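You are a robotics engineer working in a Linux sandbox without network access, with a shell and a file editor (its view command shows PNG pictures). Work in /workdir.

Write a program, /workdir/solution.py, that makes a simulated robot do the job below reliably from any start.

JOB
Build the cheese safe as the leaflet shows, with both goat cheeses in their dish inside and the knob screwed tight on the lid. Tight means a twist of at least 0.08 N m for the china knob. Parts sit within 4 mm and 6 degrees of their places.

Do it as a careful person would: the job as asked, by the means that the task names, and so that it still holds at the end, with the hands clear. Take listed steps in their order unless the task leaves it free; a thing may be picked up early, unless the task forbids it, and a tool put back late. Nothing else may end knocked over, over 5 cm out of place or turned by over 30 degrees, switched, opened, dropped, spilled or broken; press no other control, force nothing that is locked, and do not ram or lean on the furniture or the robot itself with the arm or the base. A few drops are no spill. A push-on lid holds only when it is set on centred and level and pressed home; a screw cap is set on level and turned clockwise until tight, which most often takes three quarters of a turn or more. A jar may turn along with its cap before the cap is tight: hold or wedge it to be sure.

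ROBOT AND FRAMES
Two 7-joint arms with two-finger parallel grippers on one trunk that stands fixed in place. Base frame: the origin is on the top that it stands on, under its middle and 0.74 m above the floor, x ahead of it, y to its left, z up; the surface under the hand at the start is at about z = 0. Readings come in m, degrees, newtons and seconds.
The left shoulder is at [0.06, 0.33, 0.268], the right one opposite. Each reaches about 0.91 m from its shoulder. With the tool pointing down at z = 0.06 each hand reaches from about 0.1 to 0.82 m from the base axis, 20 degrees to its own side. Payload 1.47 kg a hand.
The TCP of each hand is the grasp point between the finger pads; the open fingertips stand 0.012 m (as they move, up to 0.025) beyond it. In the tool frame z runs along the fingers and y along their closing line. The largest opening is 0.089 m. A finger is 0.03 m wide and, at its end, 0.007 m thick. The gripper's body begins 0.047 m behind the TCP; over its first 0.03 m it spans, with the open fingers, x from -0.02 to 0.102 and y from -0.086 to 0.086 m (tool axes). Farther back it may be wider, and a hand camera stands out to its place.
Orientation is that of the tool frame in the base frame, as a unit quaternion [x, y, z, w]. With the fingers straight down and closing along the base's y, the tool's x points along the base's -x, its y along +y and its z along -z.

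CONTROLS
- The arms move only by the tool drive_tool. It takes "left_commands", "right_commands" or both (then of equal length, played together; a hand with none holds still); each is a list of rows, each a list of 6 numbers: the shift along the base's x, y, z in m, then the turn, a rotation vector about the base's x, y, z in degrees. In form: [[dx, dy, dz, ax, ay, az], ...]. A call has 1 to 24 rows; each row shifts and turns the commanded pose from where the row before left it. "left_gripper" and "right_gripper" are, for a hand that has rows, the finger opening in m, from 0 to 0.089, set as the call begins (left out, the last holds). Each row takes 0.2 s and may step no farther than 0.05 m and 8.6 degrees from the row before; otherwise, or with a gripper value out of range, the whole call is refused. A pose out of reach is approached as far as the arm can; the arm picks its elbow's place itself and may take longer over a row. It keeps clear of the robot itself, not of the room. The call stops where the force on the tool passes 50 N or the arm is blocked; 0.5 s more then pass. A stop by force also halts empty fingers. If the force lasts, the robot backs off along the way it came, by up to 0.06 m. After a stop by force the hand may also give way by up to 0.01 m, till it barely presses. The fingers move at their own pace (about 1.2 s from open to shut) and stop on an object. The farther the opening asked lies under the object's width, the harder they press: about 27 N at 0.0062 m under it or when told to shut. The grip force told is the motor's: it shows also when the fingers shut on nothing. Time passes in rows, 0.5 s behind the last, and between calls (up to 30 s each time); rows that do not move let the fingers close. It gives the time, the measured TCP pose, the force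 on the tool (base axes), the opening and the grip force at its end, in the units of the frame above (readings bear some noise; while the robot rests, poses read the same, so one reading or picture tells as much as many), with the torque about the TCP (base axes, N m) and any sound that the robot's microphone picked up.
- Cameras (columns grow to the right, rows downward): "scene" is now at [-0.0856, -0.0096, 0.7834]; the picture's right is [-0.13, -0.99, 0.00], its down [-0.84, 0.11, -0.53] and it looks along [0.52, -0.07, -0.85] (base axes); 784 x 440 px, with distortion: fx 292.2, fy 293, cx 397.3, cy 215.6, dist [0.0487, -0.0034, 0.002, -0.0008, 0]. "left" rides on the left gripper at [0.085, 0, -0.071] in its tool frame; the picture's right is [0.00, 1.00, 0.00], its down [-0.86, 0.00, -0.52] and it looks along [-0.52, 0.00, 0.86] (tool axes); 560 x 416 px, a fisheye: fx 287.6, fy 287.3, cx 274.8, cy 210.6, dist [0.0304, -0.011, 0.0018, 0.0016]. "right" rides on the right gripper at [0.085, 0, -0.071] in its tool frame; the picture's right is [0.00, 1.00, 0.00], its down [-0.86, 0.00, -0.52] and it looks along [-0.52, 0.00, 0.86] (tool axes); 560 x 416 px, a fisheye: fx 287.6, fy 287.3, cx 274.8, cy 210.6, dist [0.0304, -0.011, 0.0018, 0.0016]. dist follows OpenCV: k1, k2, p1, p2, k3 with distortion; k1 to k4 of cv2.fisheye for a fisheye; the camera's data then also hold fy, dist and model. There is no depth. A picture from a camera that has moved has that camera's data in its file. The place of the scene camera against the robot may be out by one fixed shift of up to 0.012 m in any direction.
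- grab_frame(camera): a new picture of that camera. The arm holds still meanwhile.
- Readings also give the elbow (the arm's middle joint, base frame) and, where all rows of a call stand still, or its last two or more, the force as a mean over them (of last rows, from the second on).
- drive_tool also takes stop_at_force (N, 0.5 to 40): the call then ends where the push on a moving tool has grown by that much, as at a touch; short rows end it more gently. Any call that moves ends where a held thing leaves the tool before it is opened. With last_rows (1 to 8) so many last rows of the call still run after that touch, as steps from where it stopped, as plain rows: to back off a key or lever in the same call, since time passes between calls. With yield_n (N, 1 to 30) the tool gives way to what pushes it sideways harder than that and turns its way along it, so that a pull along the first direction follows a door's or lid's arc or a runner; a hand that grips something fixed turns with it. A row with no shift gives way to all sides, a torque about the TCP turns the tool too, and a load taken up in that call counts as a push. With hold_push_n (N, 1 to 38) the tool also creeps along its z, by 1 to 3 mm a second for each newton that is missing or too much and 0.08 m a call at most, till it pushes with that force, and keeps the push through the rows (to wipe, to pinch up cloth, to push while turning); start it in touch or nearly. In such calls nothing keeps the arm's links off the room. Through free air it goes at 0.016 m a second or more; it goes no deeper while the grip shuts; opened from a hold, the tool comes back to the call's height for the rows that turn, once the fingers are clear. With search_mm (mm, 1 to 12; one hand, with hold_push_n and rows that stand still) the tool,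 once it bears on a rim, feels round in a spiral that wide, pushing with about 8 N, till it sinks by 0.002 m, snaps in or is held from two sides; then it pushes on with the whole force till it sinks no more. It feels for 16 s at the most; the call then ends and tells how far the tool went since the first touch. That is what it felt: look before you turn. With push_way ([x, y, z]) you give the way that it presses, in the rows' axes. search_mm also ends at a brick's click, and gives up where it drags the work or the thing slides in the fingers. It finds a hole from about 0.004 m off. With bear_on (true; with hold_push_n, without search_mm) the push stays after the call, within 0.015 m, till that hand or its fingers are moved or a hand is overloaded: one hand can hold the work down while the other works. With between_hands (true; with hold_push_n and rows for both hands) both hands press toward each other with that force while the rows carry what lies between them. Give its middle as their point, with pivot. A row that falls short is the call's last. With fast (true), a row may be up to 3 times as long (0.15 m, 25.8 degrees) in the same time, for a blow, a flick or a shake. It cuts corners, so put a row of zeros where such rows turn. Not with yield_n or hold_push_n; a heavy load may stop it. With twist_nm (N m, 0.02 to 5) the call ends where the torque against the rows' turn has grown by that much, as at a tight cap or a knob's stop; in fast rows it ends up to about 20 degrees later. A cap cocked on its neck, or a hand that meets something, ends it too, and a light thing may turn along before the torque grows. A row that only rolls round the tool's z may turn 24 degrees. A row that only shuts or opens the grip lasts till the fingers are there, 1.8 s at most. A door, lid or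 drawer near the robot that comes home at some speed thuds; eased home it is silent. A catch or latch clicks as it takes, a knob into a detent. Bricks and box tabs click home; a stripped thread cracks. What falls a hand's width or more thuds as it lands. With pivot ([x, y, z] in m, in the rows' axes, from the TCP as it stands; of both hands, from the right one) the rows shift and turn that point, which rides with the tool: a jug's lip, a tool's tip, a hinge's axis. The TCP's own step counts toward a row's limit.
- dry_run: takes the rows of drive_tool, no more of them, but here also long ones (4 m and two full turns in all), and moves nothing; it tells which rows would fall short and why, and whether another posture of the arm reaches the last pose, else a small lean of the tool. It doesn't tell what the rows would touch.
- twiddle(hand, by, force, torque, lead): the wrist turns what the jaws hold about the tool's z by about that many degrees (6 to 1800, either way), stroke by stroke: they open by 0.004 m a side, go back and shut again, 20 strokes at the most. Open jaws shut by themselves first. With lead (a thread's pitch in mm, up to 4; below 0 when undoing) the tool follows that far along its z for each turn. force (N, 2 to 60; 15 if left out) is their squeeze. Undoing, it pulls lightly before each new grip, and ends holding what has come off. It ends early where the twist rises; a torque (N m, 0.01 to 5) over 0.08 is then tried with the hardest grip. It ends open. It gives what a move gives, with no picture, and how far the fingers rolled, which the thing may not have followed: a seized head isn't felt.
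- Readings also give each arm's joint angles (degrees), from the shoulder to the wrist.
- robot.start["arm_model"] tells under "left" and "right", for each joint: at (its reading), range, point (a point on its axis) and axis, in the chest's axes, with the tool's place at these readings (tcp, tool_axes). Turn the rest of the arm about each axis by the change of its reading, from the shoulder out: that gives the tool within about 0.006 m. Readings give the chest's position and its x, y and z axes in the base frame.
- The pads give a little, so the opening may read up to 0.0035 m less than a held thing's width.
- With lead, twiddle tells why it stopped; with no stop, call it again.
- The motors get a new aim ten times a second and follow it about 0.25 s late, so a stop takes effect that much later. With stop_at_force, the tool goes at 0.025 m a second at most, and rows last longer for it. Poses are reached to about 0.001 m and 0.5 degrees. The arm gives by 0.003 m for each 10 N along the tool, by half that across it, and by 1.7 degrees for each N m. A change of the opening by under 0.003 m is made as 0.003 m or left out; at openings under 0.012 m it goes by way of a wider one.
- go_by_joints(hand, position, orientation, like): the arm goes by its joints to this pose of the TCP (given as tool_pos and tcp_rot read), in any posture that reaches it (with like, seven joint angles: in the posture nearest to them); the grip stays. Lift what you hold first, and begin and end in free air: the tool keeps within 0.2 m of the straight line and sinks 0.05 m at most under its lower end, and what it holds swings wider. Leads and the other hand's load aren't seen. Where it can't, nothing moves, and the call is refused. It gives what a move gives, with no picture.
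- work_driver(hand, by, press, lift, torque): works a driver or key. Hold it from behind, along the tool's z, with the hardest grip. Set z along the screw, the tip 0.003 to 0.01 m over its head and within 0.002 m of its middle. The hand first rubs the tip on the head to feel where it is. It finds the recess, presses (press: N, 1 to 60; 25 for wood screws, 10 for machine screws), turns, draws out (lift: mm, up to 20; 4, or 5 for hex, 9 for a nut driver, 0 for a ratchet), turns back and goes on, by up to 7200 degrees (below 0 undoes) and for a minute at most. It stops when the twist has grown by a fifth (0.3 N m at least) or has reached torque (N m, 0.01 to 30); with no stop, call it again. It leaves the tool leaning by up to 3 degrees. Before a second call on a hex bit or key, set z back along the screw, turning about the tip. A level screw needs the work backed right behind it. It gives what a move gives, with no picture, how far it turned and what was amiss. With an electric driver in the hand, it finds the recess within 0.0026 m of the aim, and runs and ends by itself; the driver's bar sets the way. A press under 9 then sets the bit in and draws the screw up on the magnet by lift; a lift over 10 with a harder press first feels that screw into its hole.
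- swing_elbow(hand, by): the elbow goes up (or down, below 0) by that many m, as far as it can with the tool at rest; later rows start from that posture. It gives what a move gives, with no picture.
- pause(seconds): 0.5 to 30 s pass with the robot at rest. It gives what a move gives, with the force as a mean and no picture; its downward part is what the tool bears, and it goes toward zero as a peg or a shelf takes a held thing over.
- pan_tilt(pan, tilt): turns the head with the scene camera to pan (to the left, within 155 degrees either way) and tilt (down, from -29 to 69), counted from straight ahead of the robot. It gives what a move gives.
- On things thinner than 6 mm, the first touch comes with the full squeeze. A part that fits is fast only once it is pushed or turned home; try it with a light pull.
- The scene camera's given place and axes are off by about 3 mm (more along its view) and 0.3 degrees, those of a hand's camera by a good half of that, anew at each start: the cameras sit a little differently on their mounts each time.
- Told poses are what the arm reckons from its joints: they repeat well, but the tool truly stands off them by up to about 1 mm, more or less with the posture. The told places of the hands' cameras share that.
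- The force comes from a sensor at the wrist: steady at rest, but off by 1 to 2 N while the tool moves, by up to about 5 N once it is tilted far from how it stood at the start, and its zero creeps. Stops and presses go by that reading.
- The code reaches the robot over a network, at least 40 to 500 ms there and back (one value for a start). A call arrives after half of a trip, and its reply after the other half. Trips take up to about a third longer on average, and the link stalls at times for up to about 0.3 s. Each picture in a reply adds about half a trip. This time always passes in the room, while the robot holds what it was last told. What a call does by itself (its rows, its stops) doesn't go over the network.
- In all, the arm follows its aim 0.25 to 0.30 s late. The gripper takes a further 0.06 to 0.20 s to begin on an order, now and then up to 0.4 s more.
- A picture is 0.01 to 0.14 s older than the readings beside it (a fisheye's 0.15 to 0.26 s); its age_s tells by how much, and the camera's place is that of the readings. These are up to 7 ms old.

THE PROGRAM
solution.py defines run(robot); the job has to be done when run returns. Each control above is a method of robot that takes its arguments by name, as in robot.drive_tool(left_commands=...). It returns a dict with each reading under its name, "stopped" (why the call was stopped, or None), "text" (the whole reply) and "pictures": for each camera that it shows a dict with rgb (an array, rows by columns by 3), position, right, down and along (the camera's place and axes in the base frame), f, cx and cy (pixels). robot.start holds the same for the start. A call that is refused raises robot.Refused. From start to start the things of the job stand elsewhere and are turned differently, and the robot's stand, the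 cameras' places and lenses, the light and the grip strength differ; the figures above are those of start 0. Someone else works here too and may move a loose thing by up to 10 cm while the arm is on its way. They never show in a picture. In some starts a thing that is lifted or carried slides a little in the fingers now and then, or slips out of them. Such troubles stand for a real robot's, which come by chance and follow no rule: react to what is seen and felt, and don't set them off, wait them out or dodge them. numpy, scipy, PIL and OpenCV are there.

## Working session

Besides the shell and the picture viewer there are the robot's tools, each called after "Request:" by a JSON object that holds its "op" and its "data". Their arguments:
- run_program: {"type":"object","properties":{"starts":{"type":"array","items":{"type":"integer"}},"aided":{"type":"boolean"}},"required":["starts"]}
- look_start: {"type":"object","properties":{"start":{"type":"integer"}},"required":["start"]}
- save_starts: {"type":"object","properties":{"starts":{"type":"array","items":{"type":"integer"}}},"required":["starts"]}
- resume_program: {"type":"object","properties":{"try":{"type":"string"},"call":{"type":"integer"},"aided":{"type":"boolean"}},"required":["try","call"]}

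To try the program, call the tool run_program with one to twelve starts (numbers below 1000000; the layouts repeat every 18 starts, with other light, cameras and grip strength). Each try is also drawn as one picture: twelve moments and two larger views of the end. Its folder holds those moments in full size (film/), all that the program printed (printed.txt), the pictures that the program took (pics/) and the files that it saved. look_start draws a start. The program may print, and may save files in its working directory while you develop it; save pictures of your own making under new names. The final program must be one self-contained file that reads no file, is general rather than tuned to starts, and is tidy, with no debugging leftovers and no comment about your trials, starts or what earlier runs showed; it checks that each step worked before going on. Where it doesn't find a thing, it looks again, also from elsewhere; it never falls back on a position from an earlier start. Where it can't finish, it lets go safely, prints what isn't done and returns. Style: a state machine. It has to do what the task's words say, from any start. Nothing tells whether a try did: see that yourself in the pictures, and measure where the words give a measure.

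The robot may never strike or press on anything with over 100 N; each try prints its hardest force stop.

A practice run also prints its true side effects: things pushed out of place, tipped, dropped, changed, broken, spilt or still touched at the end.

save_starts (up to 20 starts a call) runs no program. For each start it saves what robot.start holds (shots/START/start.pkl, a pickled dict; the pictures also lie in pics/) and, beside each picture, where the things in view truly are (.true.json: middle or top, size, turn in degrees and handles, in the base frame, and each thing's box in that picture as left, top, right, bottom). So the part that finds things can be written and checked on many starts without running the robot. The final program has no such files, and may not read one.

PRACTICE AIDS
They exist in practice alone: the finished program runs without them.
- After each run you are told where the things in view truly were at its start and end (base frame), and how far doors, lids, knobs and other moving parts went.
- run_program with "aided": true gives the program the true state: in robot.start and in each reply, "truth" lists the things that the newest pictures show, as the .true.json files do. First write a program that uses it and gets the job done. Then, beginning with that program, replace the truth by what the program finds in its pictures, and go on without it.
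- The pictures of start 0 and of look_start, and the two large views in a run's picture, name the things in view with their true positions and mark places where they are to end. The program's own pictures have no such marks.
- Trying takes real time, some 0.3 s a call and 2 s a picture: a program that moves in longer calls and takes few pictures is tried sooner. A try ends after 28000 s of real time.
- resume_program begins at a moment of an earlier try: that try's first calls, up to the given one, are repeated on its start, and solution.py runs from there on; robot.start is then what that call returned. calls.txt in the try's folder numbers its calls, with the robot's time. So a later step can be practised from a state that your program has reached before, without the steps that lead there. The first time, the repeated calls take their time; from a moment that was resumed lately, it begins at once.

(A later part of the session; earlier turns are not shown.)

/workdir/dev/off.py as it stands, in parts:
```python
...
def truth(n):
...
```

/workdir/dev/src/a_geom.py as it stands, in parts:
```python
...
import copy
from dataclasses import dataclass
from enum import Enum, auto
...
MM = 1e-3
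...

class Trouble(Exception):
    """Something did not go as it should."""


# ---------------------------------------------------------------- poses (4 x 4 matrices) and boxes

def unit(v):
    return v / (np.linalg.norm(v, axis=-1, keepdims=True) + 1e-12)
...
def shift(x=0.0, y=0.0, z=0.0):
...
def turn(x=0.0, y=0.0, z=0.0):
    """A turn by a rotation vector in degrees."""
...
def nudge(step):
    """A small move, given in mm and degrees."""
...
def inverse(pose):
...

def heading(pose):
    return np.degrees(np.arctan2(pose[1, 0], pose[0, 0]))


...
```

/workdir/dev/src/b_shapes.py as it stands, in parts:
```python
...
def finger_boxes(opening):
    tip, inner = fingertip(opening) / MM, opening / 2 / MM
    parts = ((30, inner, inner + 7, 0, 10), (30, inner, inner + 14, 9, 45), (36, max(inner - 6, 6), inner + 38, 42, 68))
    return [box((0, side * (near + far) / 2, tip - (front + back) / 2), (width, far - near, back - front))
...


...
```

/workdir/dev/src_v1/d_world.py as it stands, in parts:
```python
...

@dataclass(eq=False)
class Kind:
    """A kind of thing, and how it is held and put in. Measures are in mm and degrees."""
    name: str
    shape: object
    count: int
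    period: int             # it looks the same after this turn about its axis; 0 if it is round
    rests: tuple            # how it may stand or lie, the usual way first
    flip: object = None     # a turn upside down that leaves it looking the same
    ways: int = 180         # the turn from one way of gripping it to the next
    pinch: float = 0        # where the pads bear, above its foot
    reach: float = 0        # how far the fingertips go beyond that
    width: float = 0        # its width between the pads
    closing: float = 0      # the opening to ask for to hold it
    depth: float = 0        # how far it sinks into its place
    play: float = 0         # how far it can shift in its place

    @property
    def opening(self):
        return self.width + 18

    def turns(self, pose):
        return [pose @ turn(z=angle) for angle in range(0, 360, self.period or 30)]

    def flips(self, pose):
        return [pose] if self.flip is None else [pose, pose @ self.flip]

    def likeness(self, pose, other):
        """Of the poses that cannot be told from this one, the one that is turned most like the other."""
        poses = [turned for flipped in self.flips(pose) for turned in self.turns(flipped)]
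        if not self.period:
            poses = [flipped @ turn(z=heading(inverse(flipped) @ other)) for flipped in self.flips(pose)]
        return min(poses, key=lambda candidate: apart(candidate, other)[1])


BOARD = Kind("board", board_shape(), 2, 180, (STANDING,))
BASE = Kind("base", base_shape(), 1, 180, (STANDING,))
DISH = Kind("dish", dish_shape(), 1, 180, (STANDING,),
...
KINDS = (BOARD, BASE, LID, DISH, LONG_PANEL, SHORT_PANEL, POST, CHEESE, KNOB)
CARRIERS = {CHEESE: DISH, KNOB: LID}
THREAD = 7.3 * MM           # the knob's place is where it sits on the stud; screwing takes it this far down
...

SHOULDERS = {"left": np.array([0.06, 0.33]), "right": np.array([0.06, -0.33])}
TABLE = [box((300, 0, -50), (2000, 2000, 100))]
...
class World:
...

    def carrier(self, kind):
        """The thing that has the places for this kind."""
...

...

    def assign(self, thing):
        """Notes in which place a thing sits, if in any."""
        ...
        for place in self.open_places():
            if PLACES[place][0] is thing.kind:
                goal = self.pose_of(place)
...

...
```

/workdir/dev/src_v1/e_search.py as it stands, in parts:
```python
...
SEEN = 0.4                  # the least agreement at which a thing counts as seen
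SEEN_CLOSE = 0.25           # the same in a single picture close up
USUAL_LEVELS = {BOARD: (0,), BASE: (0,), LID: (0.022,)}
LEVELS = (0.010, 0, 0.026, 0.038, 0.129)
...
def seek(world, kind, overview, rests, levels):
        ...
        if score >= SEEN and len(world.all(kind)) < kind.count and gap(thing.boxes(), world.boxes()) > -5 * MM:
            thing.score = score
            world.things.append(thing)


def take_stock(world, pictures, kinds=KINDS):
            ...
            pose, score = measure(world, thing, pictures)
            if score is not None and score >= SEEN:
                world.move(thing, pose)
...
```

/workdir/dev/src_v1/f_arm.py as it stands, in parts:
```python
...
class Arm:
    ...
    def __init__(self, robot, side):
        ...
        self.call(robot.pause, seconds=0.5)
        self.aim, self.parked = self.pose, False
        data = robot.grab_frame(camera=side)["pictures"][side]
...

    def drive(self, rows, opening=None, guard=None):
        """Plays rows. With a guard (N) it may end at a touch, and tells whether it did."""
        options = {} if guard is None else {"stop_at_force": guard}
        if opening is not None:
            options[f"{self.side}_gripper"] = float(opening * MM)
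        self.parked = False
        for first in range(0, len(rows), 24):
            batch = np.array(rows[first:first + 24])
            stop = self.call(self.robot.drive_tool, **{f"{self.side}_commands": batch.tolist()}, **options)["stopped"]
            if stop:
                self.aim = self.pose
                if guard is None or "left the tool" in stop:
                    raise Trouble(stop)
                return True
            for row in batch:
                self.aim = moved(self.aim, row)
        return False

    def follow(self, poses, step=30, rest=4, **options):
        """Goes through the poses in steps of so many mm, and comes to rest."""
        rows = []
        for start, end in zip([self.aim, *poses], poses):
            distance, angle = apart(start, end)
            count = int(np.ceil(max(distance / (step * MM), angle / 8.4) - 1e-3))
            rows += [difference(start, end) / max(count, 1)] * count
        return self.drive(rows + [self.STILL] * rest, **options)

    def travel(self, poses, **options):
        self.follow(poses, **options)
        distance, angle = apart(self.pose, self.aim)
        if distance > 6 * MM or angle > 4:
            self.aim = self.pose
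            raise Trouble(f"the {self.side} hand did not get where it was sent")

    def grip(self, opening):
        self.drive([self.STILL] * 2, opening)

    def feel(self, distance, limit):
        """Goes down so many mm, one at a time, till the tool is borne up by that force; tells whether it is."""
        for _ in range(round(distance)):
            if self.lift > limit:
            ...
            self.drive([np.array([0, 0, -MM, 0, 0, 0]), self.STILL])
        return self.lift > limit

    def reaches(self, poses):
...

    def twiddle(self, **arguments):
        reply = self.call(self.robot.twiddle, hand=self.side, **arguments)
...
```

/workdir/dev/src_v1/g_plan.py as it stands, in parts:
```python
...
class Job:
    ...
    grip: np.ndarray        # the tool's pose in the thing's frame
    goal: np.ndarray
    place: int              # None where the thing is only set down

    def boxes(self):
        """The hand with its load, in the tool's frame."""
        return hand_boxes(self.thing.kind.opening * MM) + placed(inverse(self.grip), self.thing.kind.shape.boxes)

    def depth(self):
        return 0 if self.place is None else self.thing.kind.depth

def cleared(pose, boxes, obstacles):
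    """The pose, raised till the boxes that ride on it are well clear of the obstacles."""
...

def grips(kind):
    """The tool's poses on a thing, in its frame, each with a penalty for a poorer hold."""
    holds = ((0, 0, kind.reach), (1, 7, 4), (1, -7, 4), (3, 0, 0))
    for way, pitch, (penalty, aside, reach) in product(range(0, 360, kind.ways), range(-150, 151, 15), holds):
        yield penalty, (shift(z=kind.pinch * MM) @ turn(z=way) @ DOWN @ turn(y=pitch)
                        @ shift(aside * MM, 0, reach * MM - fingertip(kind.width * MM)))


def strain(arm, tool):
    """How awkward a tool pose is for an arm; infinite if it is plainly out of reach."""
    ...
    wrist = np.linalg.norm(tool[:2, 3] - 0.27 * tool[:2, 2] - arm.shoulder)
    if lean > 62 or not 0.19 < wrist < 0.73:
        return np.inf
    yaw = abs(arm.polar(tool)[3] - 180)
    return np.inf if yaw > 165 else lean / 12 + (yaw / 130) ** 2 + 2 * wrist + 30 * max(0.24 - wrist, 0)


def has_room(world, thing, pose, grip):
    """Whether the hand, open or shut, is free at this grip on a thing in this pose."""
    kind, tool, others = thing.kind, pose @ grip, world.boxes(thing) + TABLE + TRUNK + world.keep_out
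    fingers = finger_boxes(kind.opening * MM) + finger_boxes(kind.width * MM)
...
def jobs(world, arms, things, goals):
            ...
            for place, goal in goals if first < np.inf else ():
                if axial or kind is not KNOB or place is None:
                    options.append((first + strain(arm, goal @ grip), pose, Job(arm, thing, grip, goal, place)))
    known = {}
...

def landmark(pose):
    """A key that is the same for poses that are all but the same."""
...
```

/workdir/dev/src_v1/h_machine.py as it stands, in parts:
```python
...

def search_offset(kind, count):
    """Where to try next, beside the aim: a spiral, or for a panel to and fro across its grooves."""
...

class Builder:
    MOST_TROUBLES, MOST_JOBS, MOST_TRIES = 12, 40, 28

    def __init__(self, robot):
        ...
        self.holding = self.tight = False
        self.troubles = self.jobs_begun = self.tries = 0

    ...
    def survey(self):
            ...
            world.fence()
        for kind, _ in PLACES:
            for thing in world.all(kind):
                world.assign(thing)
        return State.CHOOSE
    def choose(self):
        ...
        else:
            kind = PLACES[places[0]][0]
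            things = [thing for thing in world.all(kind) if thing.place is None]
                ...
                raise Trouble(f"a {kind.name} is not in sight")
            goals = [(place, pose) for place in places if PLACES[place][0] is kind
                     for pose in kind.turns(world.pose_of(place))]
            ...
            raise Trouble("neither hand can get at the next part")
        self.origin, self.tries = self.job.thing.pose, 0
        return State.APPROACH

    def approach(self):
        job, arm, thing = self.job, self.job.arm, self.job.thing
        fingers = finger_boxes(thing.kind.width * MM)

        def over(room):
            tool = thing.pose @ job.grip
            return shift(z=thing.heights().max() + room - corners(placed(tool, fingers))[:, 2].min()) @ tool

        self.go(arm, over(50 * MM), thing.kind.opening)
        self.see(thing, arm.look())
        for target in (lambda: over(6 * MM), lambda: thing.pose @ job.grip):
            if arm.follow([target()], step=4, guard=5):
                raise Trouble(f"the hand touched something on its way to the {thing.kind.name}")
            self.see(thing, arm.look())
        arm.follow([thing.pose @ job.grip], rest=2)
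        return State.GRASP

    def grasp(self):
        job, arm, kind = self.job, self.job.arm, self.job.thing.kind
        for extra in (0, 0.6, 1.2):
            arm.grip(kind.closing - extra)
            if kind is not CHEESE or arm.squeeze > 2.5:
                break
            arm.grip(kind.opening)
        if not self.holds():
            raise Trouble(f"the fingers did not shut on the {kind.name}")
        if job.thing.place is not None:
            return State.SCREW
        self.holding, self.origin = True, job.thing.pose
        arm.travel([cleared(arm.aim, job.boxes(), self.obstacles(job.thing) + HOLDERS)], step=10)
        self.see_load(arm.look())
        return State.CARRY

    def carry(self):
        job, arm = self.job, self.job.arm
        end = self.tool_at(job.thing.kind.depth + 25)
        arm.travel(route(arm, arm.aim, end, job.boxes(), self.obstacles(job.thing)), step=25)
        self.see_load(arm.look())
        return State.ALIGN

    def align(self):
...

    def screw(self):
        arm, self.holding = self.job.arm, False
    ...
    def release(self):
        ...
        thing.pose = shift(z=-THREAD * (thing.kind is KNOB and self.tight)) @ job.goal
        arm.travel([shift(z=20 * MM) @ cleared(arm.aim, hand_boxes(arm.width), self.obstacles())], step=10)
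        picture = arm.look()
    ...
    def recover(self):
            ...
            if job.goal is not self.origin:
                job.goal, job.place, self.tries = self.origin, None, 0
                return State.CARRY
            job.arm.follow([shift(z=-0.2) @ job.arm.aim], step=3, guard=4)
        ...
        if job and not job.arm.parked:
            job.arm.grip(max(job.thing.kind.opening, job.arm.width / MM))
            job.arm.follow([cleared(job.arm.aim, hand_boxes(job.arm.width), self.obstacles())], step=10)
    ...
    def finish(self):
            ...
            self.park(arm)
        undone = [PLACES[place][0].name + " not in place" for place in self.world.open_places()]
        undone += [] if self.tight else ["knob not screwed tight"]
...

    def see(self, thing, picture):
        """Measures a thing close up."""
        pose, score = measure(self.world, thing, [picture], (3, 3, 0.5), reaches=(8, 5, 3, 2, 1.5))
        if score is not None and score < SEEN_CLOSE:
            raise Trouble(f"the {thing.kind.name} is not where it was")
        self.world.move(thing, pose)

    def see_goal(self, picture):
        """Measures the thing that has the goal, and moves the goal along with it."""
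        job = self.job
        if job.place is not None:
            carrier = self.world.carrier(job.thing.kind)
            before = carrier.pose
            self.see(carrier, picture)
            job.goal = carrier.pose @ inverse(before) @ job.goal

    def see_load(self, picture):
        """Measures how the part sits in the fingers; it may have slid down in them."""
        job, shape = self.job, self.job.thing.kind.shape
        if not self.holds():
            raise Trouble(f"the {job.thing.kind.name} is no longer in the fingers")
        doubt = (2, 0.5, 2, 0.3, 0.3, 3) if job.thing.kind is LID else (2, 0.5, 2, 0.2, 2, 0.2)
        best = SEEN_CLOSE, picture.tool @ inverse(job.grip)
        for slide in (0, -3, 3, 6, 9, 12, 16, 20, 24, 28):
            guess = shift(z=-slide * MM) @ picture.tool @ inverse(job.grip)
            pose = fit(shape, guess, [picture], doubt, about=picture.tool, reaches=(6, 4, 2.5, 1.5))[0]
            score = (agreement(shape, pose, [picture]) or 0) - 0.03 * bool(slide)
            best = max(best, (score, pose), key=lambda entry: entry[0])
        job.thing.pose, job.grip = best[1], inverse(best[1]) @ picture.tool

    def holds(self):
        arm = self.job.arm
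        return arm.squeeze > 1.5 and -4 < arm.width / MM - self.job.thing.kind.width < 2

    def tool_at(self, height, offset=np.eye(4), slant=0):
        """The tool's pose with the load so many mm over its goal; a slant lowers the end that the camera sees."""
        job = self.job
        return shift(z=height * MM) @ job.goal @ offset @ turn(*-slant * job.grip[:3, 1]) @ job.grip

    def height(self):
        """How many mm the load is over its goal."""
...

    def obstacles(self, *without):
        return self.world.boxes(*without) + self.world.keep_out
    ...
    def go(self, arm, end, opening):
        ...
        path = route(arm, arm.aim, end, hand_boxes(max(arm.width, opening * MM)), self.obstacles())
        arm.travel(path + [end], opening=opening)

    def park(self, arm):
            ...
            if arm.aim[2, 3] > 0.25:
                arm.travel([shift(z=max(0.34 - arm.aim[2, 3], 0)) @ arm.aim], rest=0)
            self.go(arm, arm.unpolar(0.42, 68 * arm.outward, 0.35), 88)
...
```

```bash
cd /workdir && cat > tmp/sub.py <<'E'
def sub(f, a, b):
    p='/workdir/dev/src/'+f; s=open(p).read()
    assert s.count(a)==1, (f,a,s.count(a))
    open(p,'w').write(s.replace(a,b))
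def between(f, a, b, new):
    p='/workdir/dev/src/'+f; s=open(p).read()
    i=s.index(a); j=s.index(b,i) if b else len(s)
    open(p,'w').write(s[:i]+new+s[j:])
E
python - <<'E'
import sys; sys.path.insert(0,'/workdir/tmp'); from sub import *
# world
between('d_world.py','CARRIERS = ','SHOULDERS = ','''PANELS = (LONG_PANEL, SHORT_PANEL)
THREAD = 7.3 * MM           # the knob's place is where it sits on the stud; screwing takes it this far down


@dataclass
class Place:
    kind: Kind
    pose: np.ndarray        # in the base's frame
    supports: tuple = ()    # the places of the parts that hold it; none where the base does


# In the leaflet's order.
PLACES = ([Place(DISH, nudge((0, 0, 21, 0, 0, 0)))]
          + [Place(CHEESE, nudge((x, 0, 30, 0, 0, 0)), (0,)) for x in (-28, 28)]
          + [Place(POST, nudge((x, y, 6, 0, 0, 90 * k))) for k, (x, y) in enumerate(MORTISES)]
          + [Place(LONG_PANEL, nudge((0, y, 26, 0, 0, 0)), posts) for y, posts in ((-55, (3, 4)), (55, (5, 6)))]
          + [Place(SHORT_PANEL, nudge((x, 0, 26, 0, 0, 90)), posts) for x, posts in ((-75, (3, 6)), (75, (4, 5)))]
          + [Place(LID, nudge((0, 0, 113, 0, 0, 0)), (3, 4, 5, 6)), Place(KNOB, shift(z=129 * MM + THREAD), (11,))])

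''')
between('d_world.py','    def carrier(self','    def assign','''    def supports(self, place):
        """The things that hold a part in this place."""
        things = [self.at(other) for other in PLACES[place].supports]
        return things if things and all(things) else self.all(BASE)

    def pose_of(self, place):
        """Where a place is, going by the things that hold a part there."""
        things, pose = self.supports(place), PLACES[place].pose
        if things[0].kind is BASE:
            return things[0].pose @ pose
        if len(things) == 1:
            return things[0].pose @ inverse(PLACES[things[0].place].pose) @ pose
        seen = np.array([complex(*thing.pose[:2, 3]) for thing in things])
        meant = np.array([complex(*PLACES[thing.place].pose[:2, 3]) for thing in things])
        angle = np.angle(np.vdot(meant - meant.mean(), seen))
        origin = seen.mean() - meant.mean() * np.exp(1j * angle)
        return shift(origin.real, origin.imag) @ turn(z=np.degrees(angle)) @ pose

''')
sub('d_world.py','PLACES[place][0] is thing.kind','PLACES[place].kind is thing.kind')
# search
sub('e_search.py','            thing.score = score\n','')
sub('e_search.py','''SEEN_CLOSE = 0.25           # the same in a single picture close up
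''','''STILL_THERE = 0.32          # the same for a thing that is known to be there
SEEN_CLOSE = 0.25           # the same in a single picture close up
''')
sub('e_search.py','if score is not None and score >= SEEN:','if score is not None and score >= STILL_THERE:')
# arm
sub('f_arm.py','self.aim, self.parked = self.pose, False','self.aim, self.parked, self.beyond = self.pose, False, []')
between('f_arm.py','    def drive(self','    def grip(self','''    def drive(self, rows, opening=None, guard=None):
        """Plays rows. With a guard (N) it may end at a touch, and tells whether it did."""
        options = {} if guard is None else {"stop_at_force": guard}
        if opening is not None:
            options[f"{self.side}_gripper"] = float(opening * MM)
        self.parked = False
        for first in range(0, len(rows), 24):
            batch = np.array(rows[first:first + 24])
            reply = self.call(self.robot.drive_tool, **{f"{self.side}_commands": batch.tolist()}, **options)
            if reply["stopped"]:
                self.aim = self.pose
                if guard is None or "left the tool" in reply["stopped"]:
                    raise Trouble(reply["stopped"])
                return True
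            for row in batch:
                self.aim = moved(self.aim, row)
            if not near(self.pose, self.aim, *((2, 1.5) if "out of reach" in reply["text"] else (12, 6))):
                self.beyond.append(self.aim)
                self.aim = self.pose
                raise OutOfReach(f"the {self.side} hand did not get where it was sent")
        return False

    def follow(self, poses, step=30, rest=3, **options):
        """Goes through the poses in steps of so many mm, and comes to rest."""
        rows = []
        for start, end in zip([self.aim, *poses], poses):
            distance, angle = apart(start, end)
            count = int(np.ceil(max(distance / (step * MM), angle / 8.4) - 1e-3))
            rows += [difference(start, end) / max(count, 1)] * count
        return self.drive(rows + [self.STILL] * rest, **options)

    def steer(self, pose, **options):
        """Goes to a pose in free air and makes up for what it misses it by; tells whether it touched something."""
        for _ in range(3):
            if self.follow([pose], **options):
                return True
            self.aim = moved(self.aim, 0.7 * difference(self.aim, self.pose))
            if near(self.pose, pose, 1, 0.5):
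                break
        return False

''')
sub('f_arm.py','''    def twiddle(self''','''    def prepare(self, pose):
        """Makes sure that it can go on to a pose nearby, if need be in another posture."""
        if not self.reaches([pose]):
            self.unwind()
            if not self.reaches([pose]):
                self.beyond.append(pose)
                raise OutOfReach(f"the {self.side} hand cannot reach its goal")

    def twiddle(self''')
sub('f_arm.py','''"""Goes down so many mm, one at a time, till the tool is borne up by that force; tells whether it is."""''','''"""Goes down so many mm, one at a time, till the tool is borne up by that force."""''')
sub('f_arm.py','''        return self.lift > limit
''','')
sub('a_geom.py','''class Trouble(Exception):
    """Something did not go as it should."""
''','''class Trouble(Exception):
    """Something did not go as it should."""


class OutOfReach(Trouble):
    """An arm cannot get to a pose."""
''')
sub('a_geom.py','def heading(pose):','''def near(first, second, millimetres, degrees):
    distance, angle = apart(first, second)
    return distance < millimetres * MM and angle < degrees


def heading(pose):''')
# plan
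between('g_plan.py','    def depth(self)','def cleared','\n')
sub('g_plan.py','''    place: int              # None where the thing is only set down
''','''    place: int              # None where the thing is only set down
    depth: float            # how many mm it sinks in at the goal
''')
sub('g_plan.py','Job(arm, thing, grip, goal, place)))','Job(arm, thing, grip, goal, place, depth)))')
sub('g_plan.py','''                if axial or kind is not KNOB or place is None:
''','''                depth = 0 if place is None else kind.depth
                if axial or kind is not KNOB or place is None:
''')
between('g_plan.py','    if lean > 62','def has_room','''    yaw = abs(arm.polar(tool)[3] - 180)
    if lean > 62 or yaw > 165 or not 0.2 < wrist < 0.73 or any(near(tool, pose, 15, 10) for pose in arm.beyond):
        return np.inf
    return lean / 12 + (yaw / 130) ** 2 + 2 * wrist + 50 * max(0.24 - wrist, 0) + 30 * max(wrist - 0.6, 0)


''')
# machine
between('h_machine.py','def search_offset','class Builder','''@dataclass
class Stage:
    """A stretch of the way down into a place. Heights are in mm over the goal."""
    top: float
    bottom: float
    passed: float           # under this height it is through
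    force: float            # the push at which it gives up, in N
    lean: np.ndarray = field(default_factory=lambda: np.eye(4))
    hinge: float = None     # where along a panel (mm) it is already caught in a groove


def stages(job):
    """A panel goes in aslant, one end after the other; other parts go straight."""
    kind, depth = job.thing.kind, job.depth
    if depth < 12:
        return [Stage(depth + 3, -6, 2.5 if depth else np.inf, 1.5)]
    seat = Stage(3, -5, 6, 3)
    if depth < 50:
        return [Stage(depth + 3, depth - 7, depth - 5, 3 if kind is POST else 1.1), seat]
    end = kind.shape.hull[:, 0].max() / MM
    slant = turn(y=np.degrees(5 / end))
    return [Stage(depth + 8, depth, depth + 1.2, 1.1, shift(-1.5 * MM) @ slant),
            Stage(depth - 1, depth - 10, depth - 8.8, 1.1, shift(1.5 * MM) @ slant, end), seat]


def search_offset(kind, stage, count, rounds):
    """Where to try next, beside the aim: a spiral, or for a panel to and fro across its grooves."""
    if kind not in PANELS:
        angle, radius = 2.4 * count + rounds, (0.45 + 0.15 * rounds) * kind.play * np.sqrt(count) * MM
        return shift(radius * np.cos(angle), radius * np.sin(angle))
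    across = 0.7 * (-1) ** (count + rounds) * np.ceil(count / 2)
    if stage.hinge is None:
        return shift(y=across * MM)
    return shift(stage.hinge * MM) @ turn(z=np.degrees(across / 2 / stage.hinge)) @ shift(-stage.hinge * MM)


''')
sub('a_geom.py','import dataclass','import dataclass, field')
sub('h_machine.py','MOST_TROUBLES, MOST_JOBS, MOST_TRIES = 12, 40, 28','MOST_TROUBLES, MOST_JOBS, MOST_ROUNDS = 12, 40, 4')
sub('h_machine.py','self.troubles = self.jobs_begun = self.tries = 0','self.troubles = self.jobs_begun = self.rounds = 0')
sub('h_machine.py','''        for kind, _ in PLACES:
            for thing in world.all(kind):
''','''        for place in PLACES:
            for thing in world.all(place.kind):
''')
sub('h_machine.py','kind = PLACES[places[0]][0]','kind = PLACES[places[0]].kind')
sub('h_machine.py','if PLACES[place][0] is kind','if PLACES[place].kind is kind')
sub('h_machine.py','PLACES[place][0].name','PLACES[place].kind.name')
sub('h_machine.py','self.origin, self.tries = self.job.thing.pose, 0','self.origin, self.rounds = self.job.thing.pose, 0')
between('h_machine.py','    def approach(self)','    def screw(self)','''    def approach(self):
        job, arm, thing = self.job, self.job.arm, self.job.thing
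        self.go(arm, self.over_thing(50), thing.kind.opening)
        self.see(thing, arm.look())
        arm.prepare(thing.pose @ job.grip)
        for room in (6, None):
            if arm.steer(self.over_thing(room), step=4, guard=5):
                raise Trouble(f"the hand touched something on its way to the {thing.kind.name}")
            self.see(thing, arm.look())
        arm.follow([thing.pose @ job.grip], rest=2)
        return State.GRASP

    def grasp(self):
        job, arm, kind = self.job, self.job.arm, self.job.thing.kind
        arm.grip(kind.closing)
        for extra in (0.6, 1.2):
            if kind is CHEESE and arm.squeeze < 2.5:
                arm.grip(kind.opening)
                arm.grip(kind.closing - extra)
        if not self.holds():
            raise Trouble(f"the fingers did not shut on the {kind.name}")
        if job.thing.place is not None:
            return State.SCREW
        self.holding, self.origin = True, job.thing.pose
        arm.follow([cleared(arm.aim, job.boxes(), self.obstacles(job.thing) + HOLDERS)], step=10)
        self.see_load(arm.look())
        return State.CARRY

    def carry(self):
        job, arm = self.job, self.job.arm
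        end = self.tool_at(job.depth + 25)
        arm.follow(route(arm, arm.aim, end, job.boxes(), self.obstacles(job.thing)), step=25)
        self.see_load(arm.look())
        arm.prepare(self.tool_at(0))
        return State.ALIGN

    def align(self):
        job, arm = self.job, self.job.arm
        aside = shift(y=25 * MM * (job.depth > 50))     # a panel right over its place hides the far post
        if arm.steer(self.tool_at(job.depth + 20, aside), step=4, guard=4):
            raise Trouble(f"the {job.thing.kind.name} touched something on its way")
        picture = arm.look()
        self.see_load(picture)
        self.see_goal(picture)
        return State.INSERT

    def insert(self):
        job, arm, kind = self.job, self.job.arm, self.job.thing.kind
        free, found = arm.lift, np.eye(4)
        arm.follow([self.tool_at(job.depth + 15, stages(job)[0].lean)], step=8, rest=0)
        for stage in stages(job):
            found = self.peck(stage, found, free)
            if found is None:
                break
        else:
            return State.SCREW if kind is KNOB and job.place is not None else State.RELEASE
        arm.follow([shift(z=(job.depth + 20 - self.height()) * MM) @ arm.aim], step=10)
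        self.rounds += 1
        if self.rounds >= self.MOST_ROUNDS:
            raise Trouble(f"the {kind.name} does not go into its place")
        return State.ALIGN

''')
sub('h_machine.py','''        arm.travel([shift(z=20 * MM) @ cleared''','''        arm.follow([shift(z=20 * MM) @ cleared''')
sub('h_machine.py','''                job.goal, job.place, self.tries = self.origin, None, 0
''','''                job.goal, job.place, self.rounds = self.origin, None, 0
                in_holder = job.thing.kind in (POST, *PANELS) and tilt(job.goal) < 1 and job.goal[2, 3] > 5 * MM
                job.depth = 20 if in_holder else 0
''')
between('h_machine.py','    def see(self','    def holds(self','''    def see(self, thing, picture):
        """Measures a thing close up."""
        doubt, lean = ((3, 3, 2), 3) if 2 < tilt(thing.pose) < 178 else ((3, 3, 0.5), 0)
        pose, score = measure(self.world, thing, [picture], doubt, lean, reaches=(8, 5, 3, 2, 1.5))
        if score is not None and score < SEEN_CLOSE:
            raise Trouble(f"the {thing.kind.name} is not where it was")
        if score is not None:
            self.world.move(thing, pose)

    def see_goal(self, picture):
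        """Measures the things that make up the goal, and moves the goal along with them."""
        job = self.job
        if job.place is not None:
            before = self.world.pose_of(job.place)
            for thing in self.world.supports(job.place):
                self.see(thing, picture)
            job.goal = self.world.pose_of(job.place) @ inverse(before) @ job.goal

    def see_load(self, picture):
        """Measures how the part sits in the fingers; it may have slid or turned in them."""
        job, kind, shape = self.job, self.job.thing.kind, self.job.thing.kind.shape
        if not self.holds():
            raise Trouble(f"the {kind.name} is no longer in the fingers")
        pose = picture.tool @ inverse(job.grip)
        if kind in PANELS:
            pose = fit_edge_on(shape, pose, picture)
            pose = fit(shape, pose, [picture], (0, 0.5, 0, 0.2, 0, 0.2), about=picture.tool, reaches=(4, 2.5, 1.5))[0]
        else:
            doubt, fits = (2, 0.5, 2, 0.3, 2, 3 if kind is LID else 0.2), [(SEEN_CLOSE, pose)]
            for slide in (0, -3, 3, 6, 9, 12, 16, 20, 24, 28):
                guess = shift(z=-slide * MM) @ pose
                guess = fit(shape, guess, [picture], doubt, about=picture.tool, reaches=(6, 4, 2.5, 1.5))[0]
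                fits.append(((agreement(shape, guess, [picture]) or 0) - 0.03 * bool(slide), guess))
            pose = max(fits, key=lambda entry: entry[0])[1]
        job.thing.pose, job.grip = pose, inverse(pose) @ picture.tool

''')
between('h_machine.py','    def tool_at(self','    def height(self','''    def over_thing(self, room):
        """The tool's pose with the fingertips so many mm over the part; for None, round it."""
        job = self.job
        tool = job.thing.pose @ job.grip
        tips = corners(placed(tool, finger_boxes(job.thing.kind.width * MM)))[:, 2].min()
        return tool if room is None else shift(z=job.thing.heights().max() + room * MM - tips) @ tool

    def tool_at(self, height, offset=np.eye(4)):
        """The tool's pose with the load so many mm over its goal."""
        return shift(z=height * MM) @ self.job.goal @ offset @ self.job.grip

''')
sub('h_machine.py','''    def obstacles(self''','''    def peck(self, stage, start, free):
        """Tries spots round a start till the load gets through a stage, and gives that spot."""
        arm, top = self.job.arm, stage.top
        for count in range(7):
            spot = start @ search_offset(self.job.thing.kind, stage, count, self.rounds)
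            if arm.steer(self.tool_at(top, spot @ stage.lean), step=3, rest=2, guard=4):
                return spot if self.height() < stage.passed else None
            arm.feel(self.height() - stage.bottom, min(arm.lift, free + 0.7) + stage.force)
            if self.height() < stage.passed:
                return spot
            top = self.height() + 2.5
            arm.follow([shift(z=3 * MM) @ arm.aim], rest=0)
        return None

    def obstacles(self''')
sub('h_machine.py','''        arm.travel(path + [end], opening=opening)''','''        arm.follow(path + [end], opening=opening)''')
sub('h_machine.py','''arm.travel([shift(z=max''','''arm.follow([shift(z=max''')
E
grep -n "travel\|carrier\|tries" dev/src/*.py
cat > tmp/dbg.py <<'E'

# ---- development logging
import functools
np.set_printoptions(suppress=True, linewidth=200, precision=1)
_T = [0]; _N = [0]; _C = [0]; _B = [None]
_F = open('log.txt', 'w')
_print = print
def log(*a): _print(*a, file=_F, flush=True)
def print(*a):
    log('>> t=%.0f c%d' % (_T[0], _C[0]), *a)
    s = ' '.join(map(str, a))
    if 'is in place' not in s: _print('t=%.0f' % _T[0], s[:110])
def _wrap(cls, name, after):
    f = getattr(cls, name)
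    @functools.wraps(f)
    def g(self, *a, **k):
        r = f(self, *a, **k); after(self, r, *a, **k); return r
    setattr(cls, name, g)
def _mm(d): return np.r_[d[:3] * 1000, d[3:]]
_S = np.array([1000, 1, 1000, 1, 1, 1])
def _call(self, r, control, **k):
    _T[0] = r['time']; self.force = np.array(r[self.side + '_force']); self.joints = r[self.side + '_joint angles']
    snd = [l[:200] for l in r['text'].split('\n') if 'heard' in l or 'out of reach' in l]
    if r['stopped'] or snd: log('   !', r['time'], (r['stopped'] or '')[:75], snd, self.pose[:3, 3] * 1000)
    if 'lead' in k: log('   twiddle', [l for l in r['text'].split('\n') if not l.startswith(('left_', 'right_', 'chest', 'head'))], self.pose[:3, 3] * 1000)
_wrap(Arm, 'call', _call)
def _look(self, r): _N[0] += 1
_wrap(Arm, 'look', _look)
def _grip(self, r, opening):
    if self.squeeze > 0.5 or opening < 50 and opening not in (24, 38, 48): log('   grip %.1f -> w %.1f F %.1f' % (opening, self.width * 1000, self.squeeze))
_wrap(Arm, 'grip', _grip)
_measure = measure; _M = [None]
def measure(*a, **k):
    _M[0] = _measure(*a, **k); return _M[0]
def _see(self, thing, picture, _f=Builder.see):
    before = thing.pose
    try: return _f(self, thing, picture)
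    finally: log('   see %s #%d %.2f' % (thing.kind.name, _N[0], -1 if _M[0][1] is None else _M[0][1]), _mm(difference(before, _M[0][0])))
Builder.see = _see
def _load(self, picture, _f=Builder.see_load):
    g = self.job.grip; _f(self, picture); j = self.job
    log('   load #%d %.2f' % (_N[0], agreement(j.thing.kind.shape, j.thing.pose, [picture]) or -1), _mm(difference(inverse(g), inverse(j.grip))), 'w %.1f F %.1f' % (j.arm.width * 1000, j.arm.squeeze))
Builder.see_load = _load
def _feel(self, r, distance, limit):
    b = _B[0]; j = b.job; d = _mm(difference(np.eye(4), inverse(j.goal) @ self.pose @ inverse(j.grip)))
    log('   feel r%d' % b.rounds, 'touch' if self.lift > limit else 'free', d, 'F', self.force, 'lim %.1f' % limit, 't', _T[0])
_wrap(Arm, 'feel', _feel)
def _choose(self, r):
    j = self.job
    if r is State.APPROACH:
        log('JOB t=%.0f c%d' % (_T[0], _C[0]), j.arm.side, j.thing.kind.name, j.thing.middle() * 1000, 'tilt %.0f' % tilt(j.thing.pose), '-> place', j.place, j.goal[:3, 3] * 1000, 'pick', j.arm.polar(j.thing.pose @ j.grip) * _S, 'put', j.arm.polar(j.goal @ j.grip) * _S)
_wrap(Builder, 'choose', _choose)
def _survey(self, r):
    log('SURVEY t=%.0f c%d #%d' % (_T[0], _C[0], _N[0]), '; '.join('%s %s t%d' % (t.kind.name[:5], (t.middle() * 1000).round().astype(int), tilt(t.pose)) for t in self.world.things if t.place is None), 'placed', sorted(t.place for t in self.world.things if t.place is not None), [k.name for k in self.world.missing()])
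    import pickle; pickle.dump(({a.side: a.mount for a in self.arms}, [(t.kind.name, t.pose, t.place) for t in self.world.things]), open('world%d.pkl' % _N[0], 'wb'))
_wrap(Builder, 'survey', _survey)
def _reaches(self, r, poses):
    if not r: log('   unreachable', self.side, len(poses), self.polar(poses[-1]) * _S, _LAST[0][:170])
_wrap(Arm, 'reaches', _reaches)
_LAST = ['']
class _Robot:
    def __init__(self, robot): self._r = robot; self.Refused = robot.Refused; self.start = robot.start
    def __getattr__(self, name):
        def f(**k):
            _C[0] += 1
            try: r = getattr(self._r, name)(**k)
            except self.Refused as e: _LAST[0] = 'refused %s' % e; raise
            _LAST[0] = r['text']; return r
        return f
def run(robot):
    _B[0] = Builder(_Robot(robot)); _B[0].run()
E
dev/build.sh tmp/dbg.py; cat dev/offplan.py
```

```text
1460 solution.py
exec(open('dev/off.py').read())
# offline planning over the true layouts
def world_of(n):
    w=World()
    for t in truth(n):
        k=NAMES.get(t['name']) or (BOARD if 'board' in t['name'] else None)
        if k is None: continue
        R=turn(z=t['yaw']+(90 if k is BOARD else 0))
        if t['tilt']: R=turn(z={1:176,5:-91,8:-88,13:179,10:0}.get(n%18, -90 if t['tilt']>90 else 177))@turn(y=t['tilt'])
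        c=np.array(t['centre']); 
        if k is BOARD: c[2]=.005
        if any(np.linalg.norm(o.middle()-c)<.01 for o in w.all(k)): continue
        w.things.append(Thing(k,frame(c-Thing(k,R).middle())@R))
    if len(w.all(BOARD))<2:
        L=w.all(LID)[0].pose
        if not any(b.pose[1,3]<0 for b in w.all(BOARD)): w.things.append(Thing(BOARD,shift(L[0,3]-.078,L[1,3])))
    w.fence(); return w
class OffArm(Arm):
    def __init__(s,side): s.side=side; s.shoulder=SHOULDERS[side]; s.outward=np.sign(s.shoulder[1]); s.aim=s.unpolar(.42,68*s.outward,.35); s.parked=True
    def reaches(s,p): return True
for n in list(range(18))[int(sys.argv[1])::2]:
    b=Builder.__new__(Builder); b.arms=[OffArm('right'),OffArm('left')]; b.world=world_of(n); b.tight=False; b.jobs_begun=0; out=[]; t0=time.time()
    while b.world.open_places():
        try: b.choose()
        except Trouble as e: out.append('FAIL %s'%e); break
        j=b.job; a=j.arm.polar(j.thing.pose@j.grip); c=j.arm.polar(j.goal@j.grip)
        la,lc=np.hypot(*a[4:]),np.hypot(*c[4:])
        out.append(j.thing.kind.name[0].upper()+j.arm.side[0]+('(%d,%d,y%d)'%(la,lc,a[3]) if la+lc>1 else '')+('*' if j.place is None else ''))
        j.thing.pose=j.goal; b.world.assign(j.thing)
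        if len(out)>18: break
    print(n,' '.join(out),'%.0fs'%(time.time()-t0),flush=True)
```

```bash
cd /workdir && sed -i 's/s.parked=True$/s.parked=True; s.beyond=[]/' dev/offplan.py && (python dev/offplan.py 0 > tmp/o0.txt & python dev/offplan.py 1 > tmp/o1.txt; wait); cat tmp/o0.txt tmp/o1.txt | sort -n; python - <<'E'
exec(open('/workdir/dev/off.py').read())
for t in truth(17): print(t['name'],t['centre'],t['yaw'],t['tilt'])
E
```

```text
0 Dr Cr Cr Pl Pr Pl Pr Ll Ll Sr Sr Lr Kl 11s
1 Dl Cr Cl(16,29,y284) Pl Pr Pr Pr Ll Ll Sl Sl Lr Kl 11s
2 Dr Cr Cr(14,14,y193) Pl Pl Pl Pl Ll Ll Sl Sl Lr Kl 11s
3 Dr Cr Cl Pl Pl Pl Pl Ll Ll Sl Sl Lr Kr 11s
4 Dl Cr(14,14,y183) Cr(29,29,y181) Pl Pr Pr Pl(14,14,y197) Ll Ll Sl Sl Lr Kl 10s
5 Dr Cr Cr(25,0,y192) Pl Pl Pl Pl Ll Ll Sl Sl Lr Kl 11s
6 Dr Cr Cr(14,14,y165) Pl Pl Pr Pr Ll Ll Sr Sl Lr Kl 10s
7 Dr Cr Cr(29,29,y183) Pl Pr Pr Pl(14,14,y176) Ll Ll Sl Sl Lr Kl(14,14,y290)* Kl 14s
8 Dr Cr(25,0,y167) Cl Pl Pl Pl Pl Ll Ll Sl Sl Lr Kl 10s
9 Dl Cr Cr(14,14,y169) Pr Pr Pr Pr(29,29,y190) Ll Ll Sl Sl Lr Kl* Kl 13s
10 Dr Cr Cr Pl Pl Pr Pr Ll Ll Sr Sl Lr Kr(29,59,y200)* Kr* Kl(59,29,y130)* Kr 44s
11 Dr Cr Cr(14,14,y193) Pl Pl Pl Pl Ll Ll Sl Sl Lr Kl 11s
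12 Dr Cr(23,44,y190) Cr(47,29,y116) Pl Pr Pr Pl(14,14,y181) Ll Ll Sl Sl Lr Kl(14,14,y321)* Kl 12s
13 Dr Cr Cr(15,29,y183) Pl Pl Pl Pl Ll Ll Sl Sl Lr Kl 10s
14 Dr Cr Cl Pr Pr Pl(14,14,y160) Pr Ll Ll Sl Sl Lr Kl 10s
15 Dr Cr Cr(14,14,y182) Pl Pr Pr Pr Ll Ll Sl Sl Lr Kl(14,14,y321)* Kr 14s
16 Dr Cr Cr Pl Pr Pl Pr Ll Ll Sl Sr Lr Kl 10s
17 FAIL neither hand can get at the next part 2s
cheese safe base [0.375, -0.084, 0.013] -106.0 0
grooved post [0.275, 0.29, 0.068] -90.0 0
grooved post [0.275, 0.23, 0.068] 0.0 0
grooved post [0.275, 0.17, 0.068] -90.0 0
grooved post [0.275, 0.11, 0.068] 0.0 0
long gauze panel [0.505, 0.255, 0.057] -90.0 0
long gauze panel [0.405, 0.255, 0.057] -90.0 0
short gauze panel [0.455, 0.125, 0.057] -90.0 0
short gauze panel [0.35, 0.125, 0.057] -90.0 0
blue stoneware dish [0.35, -0.296, 0.018] 88.0 0
goat cheese [0.352, -0.473, 0.027] 95.0 0
goat cheese [0.19, -0.45, 0.017] -60.0 0
cheese safe lid [0.468, -0.36, 0.036] -90.0 0
china knob [0.199, -0.306, 0.016] 177.0 0
panel board [0.39, 0.2, 0.015] -90.0 0
lid board [0.39, -0.36, 0.011] -90.0 0
```

```bash
cd /workdir && python - <<'E'
import sys,re; sys.path.insert(0,'/workdir/tmp'); from sub import *
sub('b_shapes.py','(30, inner, inner + 7, 0, 10), (30, inner, inner + 14, 9, 45)','(30, inner, inner + 7, 0, 19), (30, inner, inner + 13, 18, 45)')
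between('d_world.py','    @property\n    def opening','    def turns','')
sub('g_plan.py','''    goal: np.ndarray
''','''    opening: float          # how many mm the fingers are open on the way to it and from it
    goal: np.ndarray
''')
sub('g_plan.py','hand_boxes(self.thing.kind.opening * MM)','hand_boxes(self.opening * MM)')
between('g_plan.py','def grips(kind)','def strain','''def grips(kind):
    """The tool's poses on a thing, in its frame, each with an opening and a penalty for a poorer hold."""
    holds = ((0, 0, kind.reach, 18), (1, 7, 4, 18), (1, -7, 4, 18), (2, 0, kind.reach, 9), (3, 0, 0, 18), (4, 0, 1, 8))
    for way, pitch, (penalty, aside, reach, spare) in product(range(0, 360, kind.ways), range(-150, 151, 15), holds):
        grip = shift(z=kind.pinch * MM) @ turn(z=way) @ DOWN @ turn(y=pitch)
        yield penalty, grip @ shift(aside * MM, 0, reach * MM - fingertip(kind.width * MM)), kind.width + spare


''')
between('g_plan.py','def has_room','def landmark','''def has_room(world, job, pose):
    """Whether the hand, open or shut, is free when the job's thing is in this pose."""
    kind, tool = job.thing.kind, pose @ job.grip
    others = world.boxes(job.thing) + TABLE + TRUNK + world.keep_out
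    fingers = finger_boxes(job.opening * MM) + finger_boxes(kind.width * MM)
    return (gap(placed(tool, fingers), others) > 1.4 * MM
            and gap(placed(tool, HAND_BODY), others + placed(pose, kind.shape.boxes)) > 6 * MM)


def jobs(world, arms, things, goals):
    """The ways of taking one of the things to one of the goals, the easiest first."""
    kind, options = things[0].kind, []
    for arm, thing, (penalty, grip, opening) in product(arms, things, grips(kind)):
        axial = grip[2, 2] < -0.999 and np.allclose(grip[:2, 3], 0)
        for pose in kind.flips(thing.pose):
            first = penalty + strain(arm, pose @ grip)
            for place, goal in goals if first < np.inf else ():
                if axial or kind is not KNOB or place is None:
                    job = Job(arm, thing, grip, opening, goal, place, 0 if place is None else kind.depth)
                    options.append((first + strain(arm, goal @ grip), pose, job))
    known = {}
    for cost, pose, job in sorted(options, key=lambda option: option[0]):
        if cost == np.inf:
            return
        for end in (pose, job.goal):
            key = landmark(end @ job.grip), job.opening
            if key not in known:
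                known[key] = has_room(world, job, end)
            if not known[key]:
                break
        else:
            yield pose, job


''')
p='/workdir/dev/src/h_machine.py'; s=open(p).read()
s=s.replace('job.thing.kind.opening','job.opening').replace('thing.kind.opening','job.opening').replace('kind.opening','job.opening')
open(p,'w').write(s)
E
grep -n "opening" dev/src/h_machine.py; (python dev/offplan.py 0 > tmp/o0.txt & python dev/offplan.py 1 > tmp/o1.txt; wait); cat tmp/o0.txt tmp/o1.txt | sort -n | tail -9; dev/build.sh tmp/dbg.py
```

```text
127:        self.go(arm, self.over_thing(50), job.opening)
142:                arm.grip(job.opening)
200:        arm.grip(job.opening)
224:            job.arm.grip(max(job.opening, job.arm.width / MM))
253:                there = route(arm, arm.aim, pick, hand_boxes(job.opening * MM), self.obstacles())
366:    def go(self, arm, end, opening):
368:        path = route(arm, arm.aim, end, hand_boxes(max(arm.width, opening * MM)), self.obstacles())
369:        arm.follow(path + [end], opening=opening)
9 Dl Cr Cr(14,14,y169) Pr Pr Pr Pr(29,29,y190) Ll Ll Sl Sl Lr Kl* Kl 18s
10 Dr Cr Cr Pl Pl Pr Pr Ll Ll Sr Sl Lr Kr(29,59,y200)* Kr* Kl(59,29,y130)* Kr 61s
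11 Dr Cr Cr(14,14,y193) Pl Pl Pl Pl Ll Ll Sl Sl Lr Kl 15s
12 Dr Cr(23,44,y190) Cr(47,29,y116) Pl Pr Pr Pl(14,14,y181) Ll Ll Sl Sl Lr Kl(14,14,y321)* Kl 16s
13 Dr Cr Cr(15,29,y183) Pl Pl Pl Pl Ll Ll Sl Sl Lr Kl 14s
14 Dr Cr Cl Pr Pr Pl(14,14,y160) Pr Ll Ll Sl Sl Lr Kl 15s
15 Dr Cr Cr(14,14,y182) Pl Pr Pr Pr Ll Ll Sl Sl Lr Kl(14,14,y321)* Kr 19s
16 Dr Cr Cr Pl Pr Pl Pr Ll Ll Sl Sr Lr Kl 15s
17 Dr Cr Cr(14,14,y192) Pl Pr Pr Pl Ll Ll Sl Sr Lr Kl 15s
1458 solution.py
```

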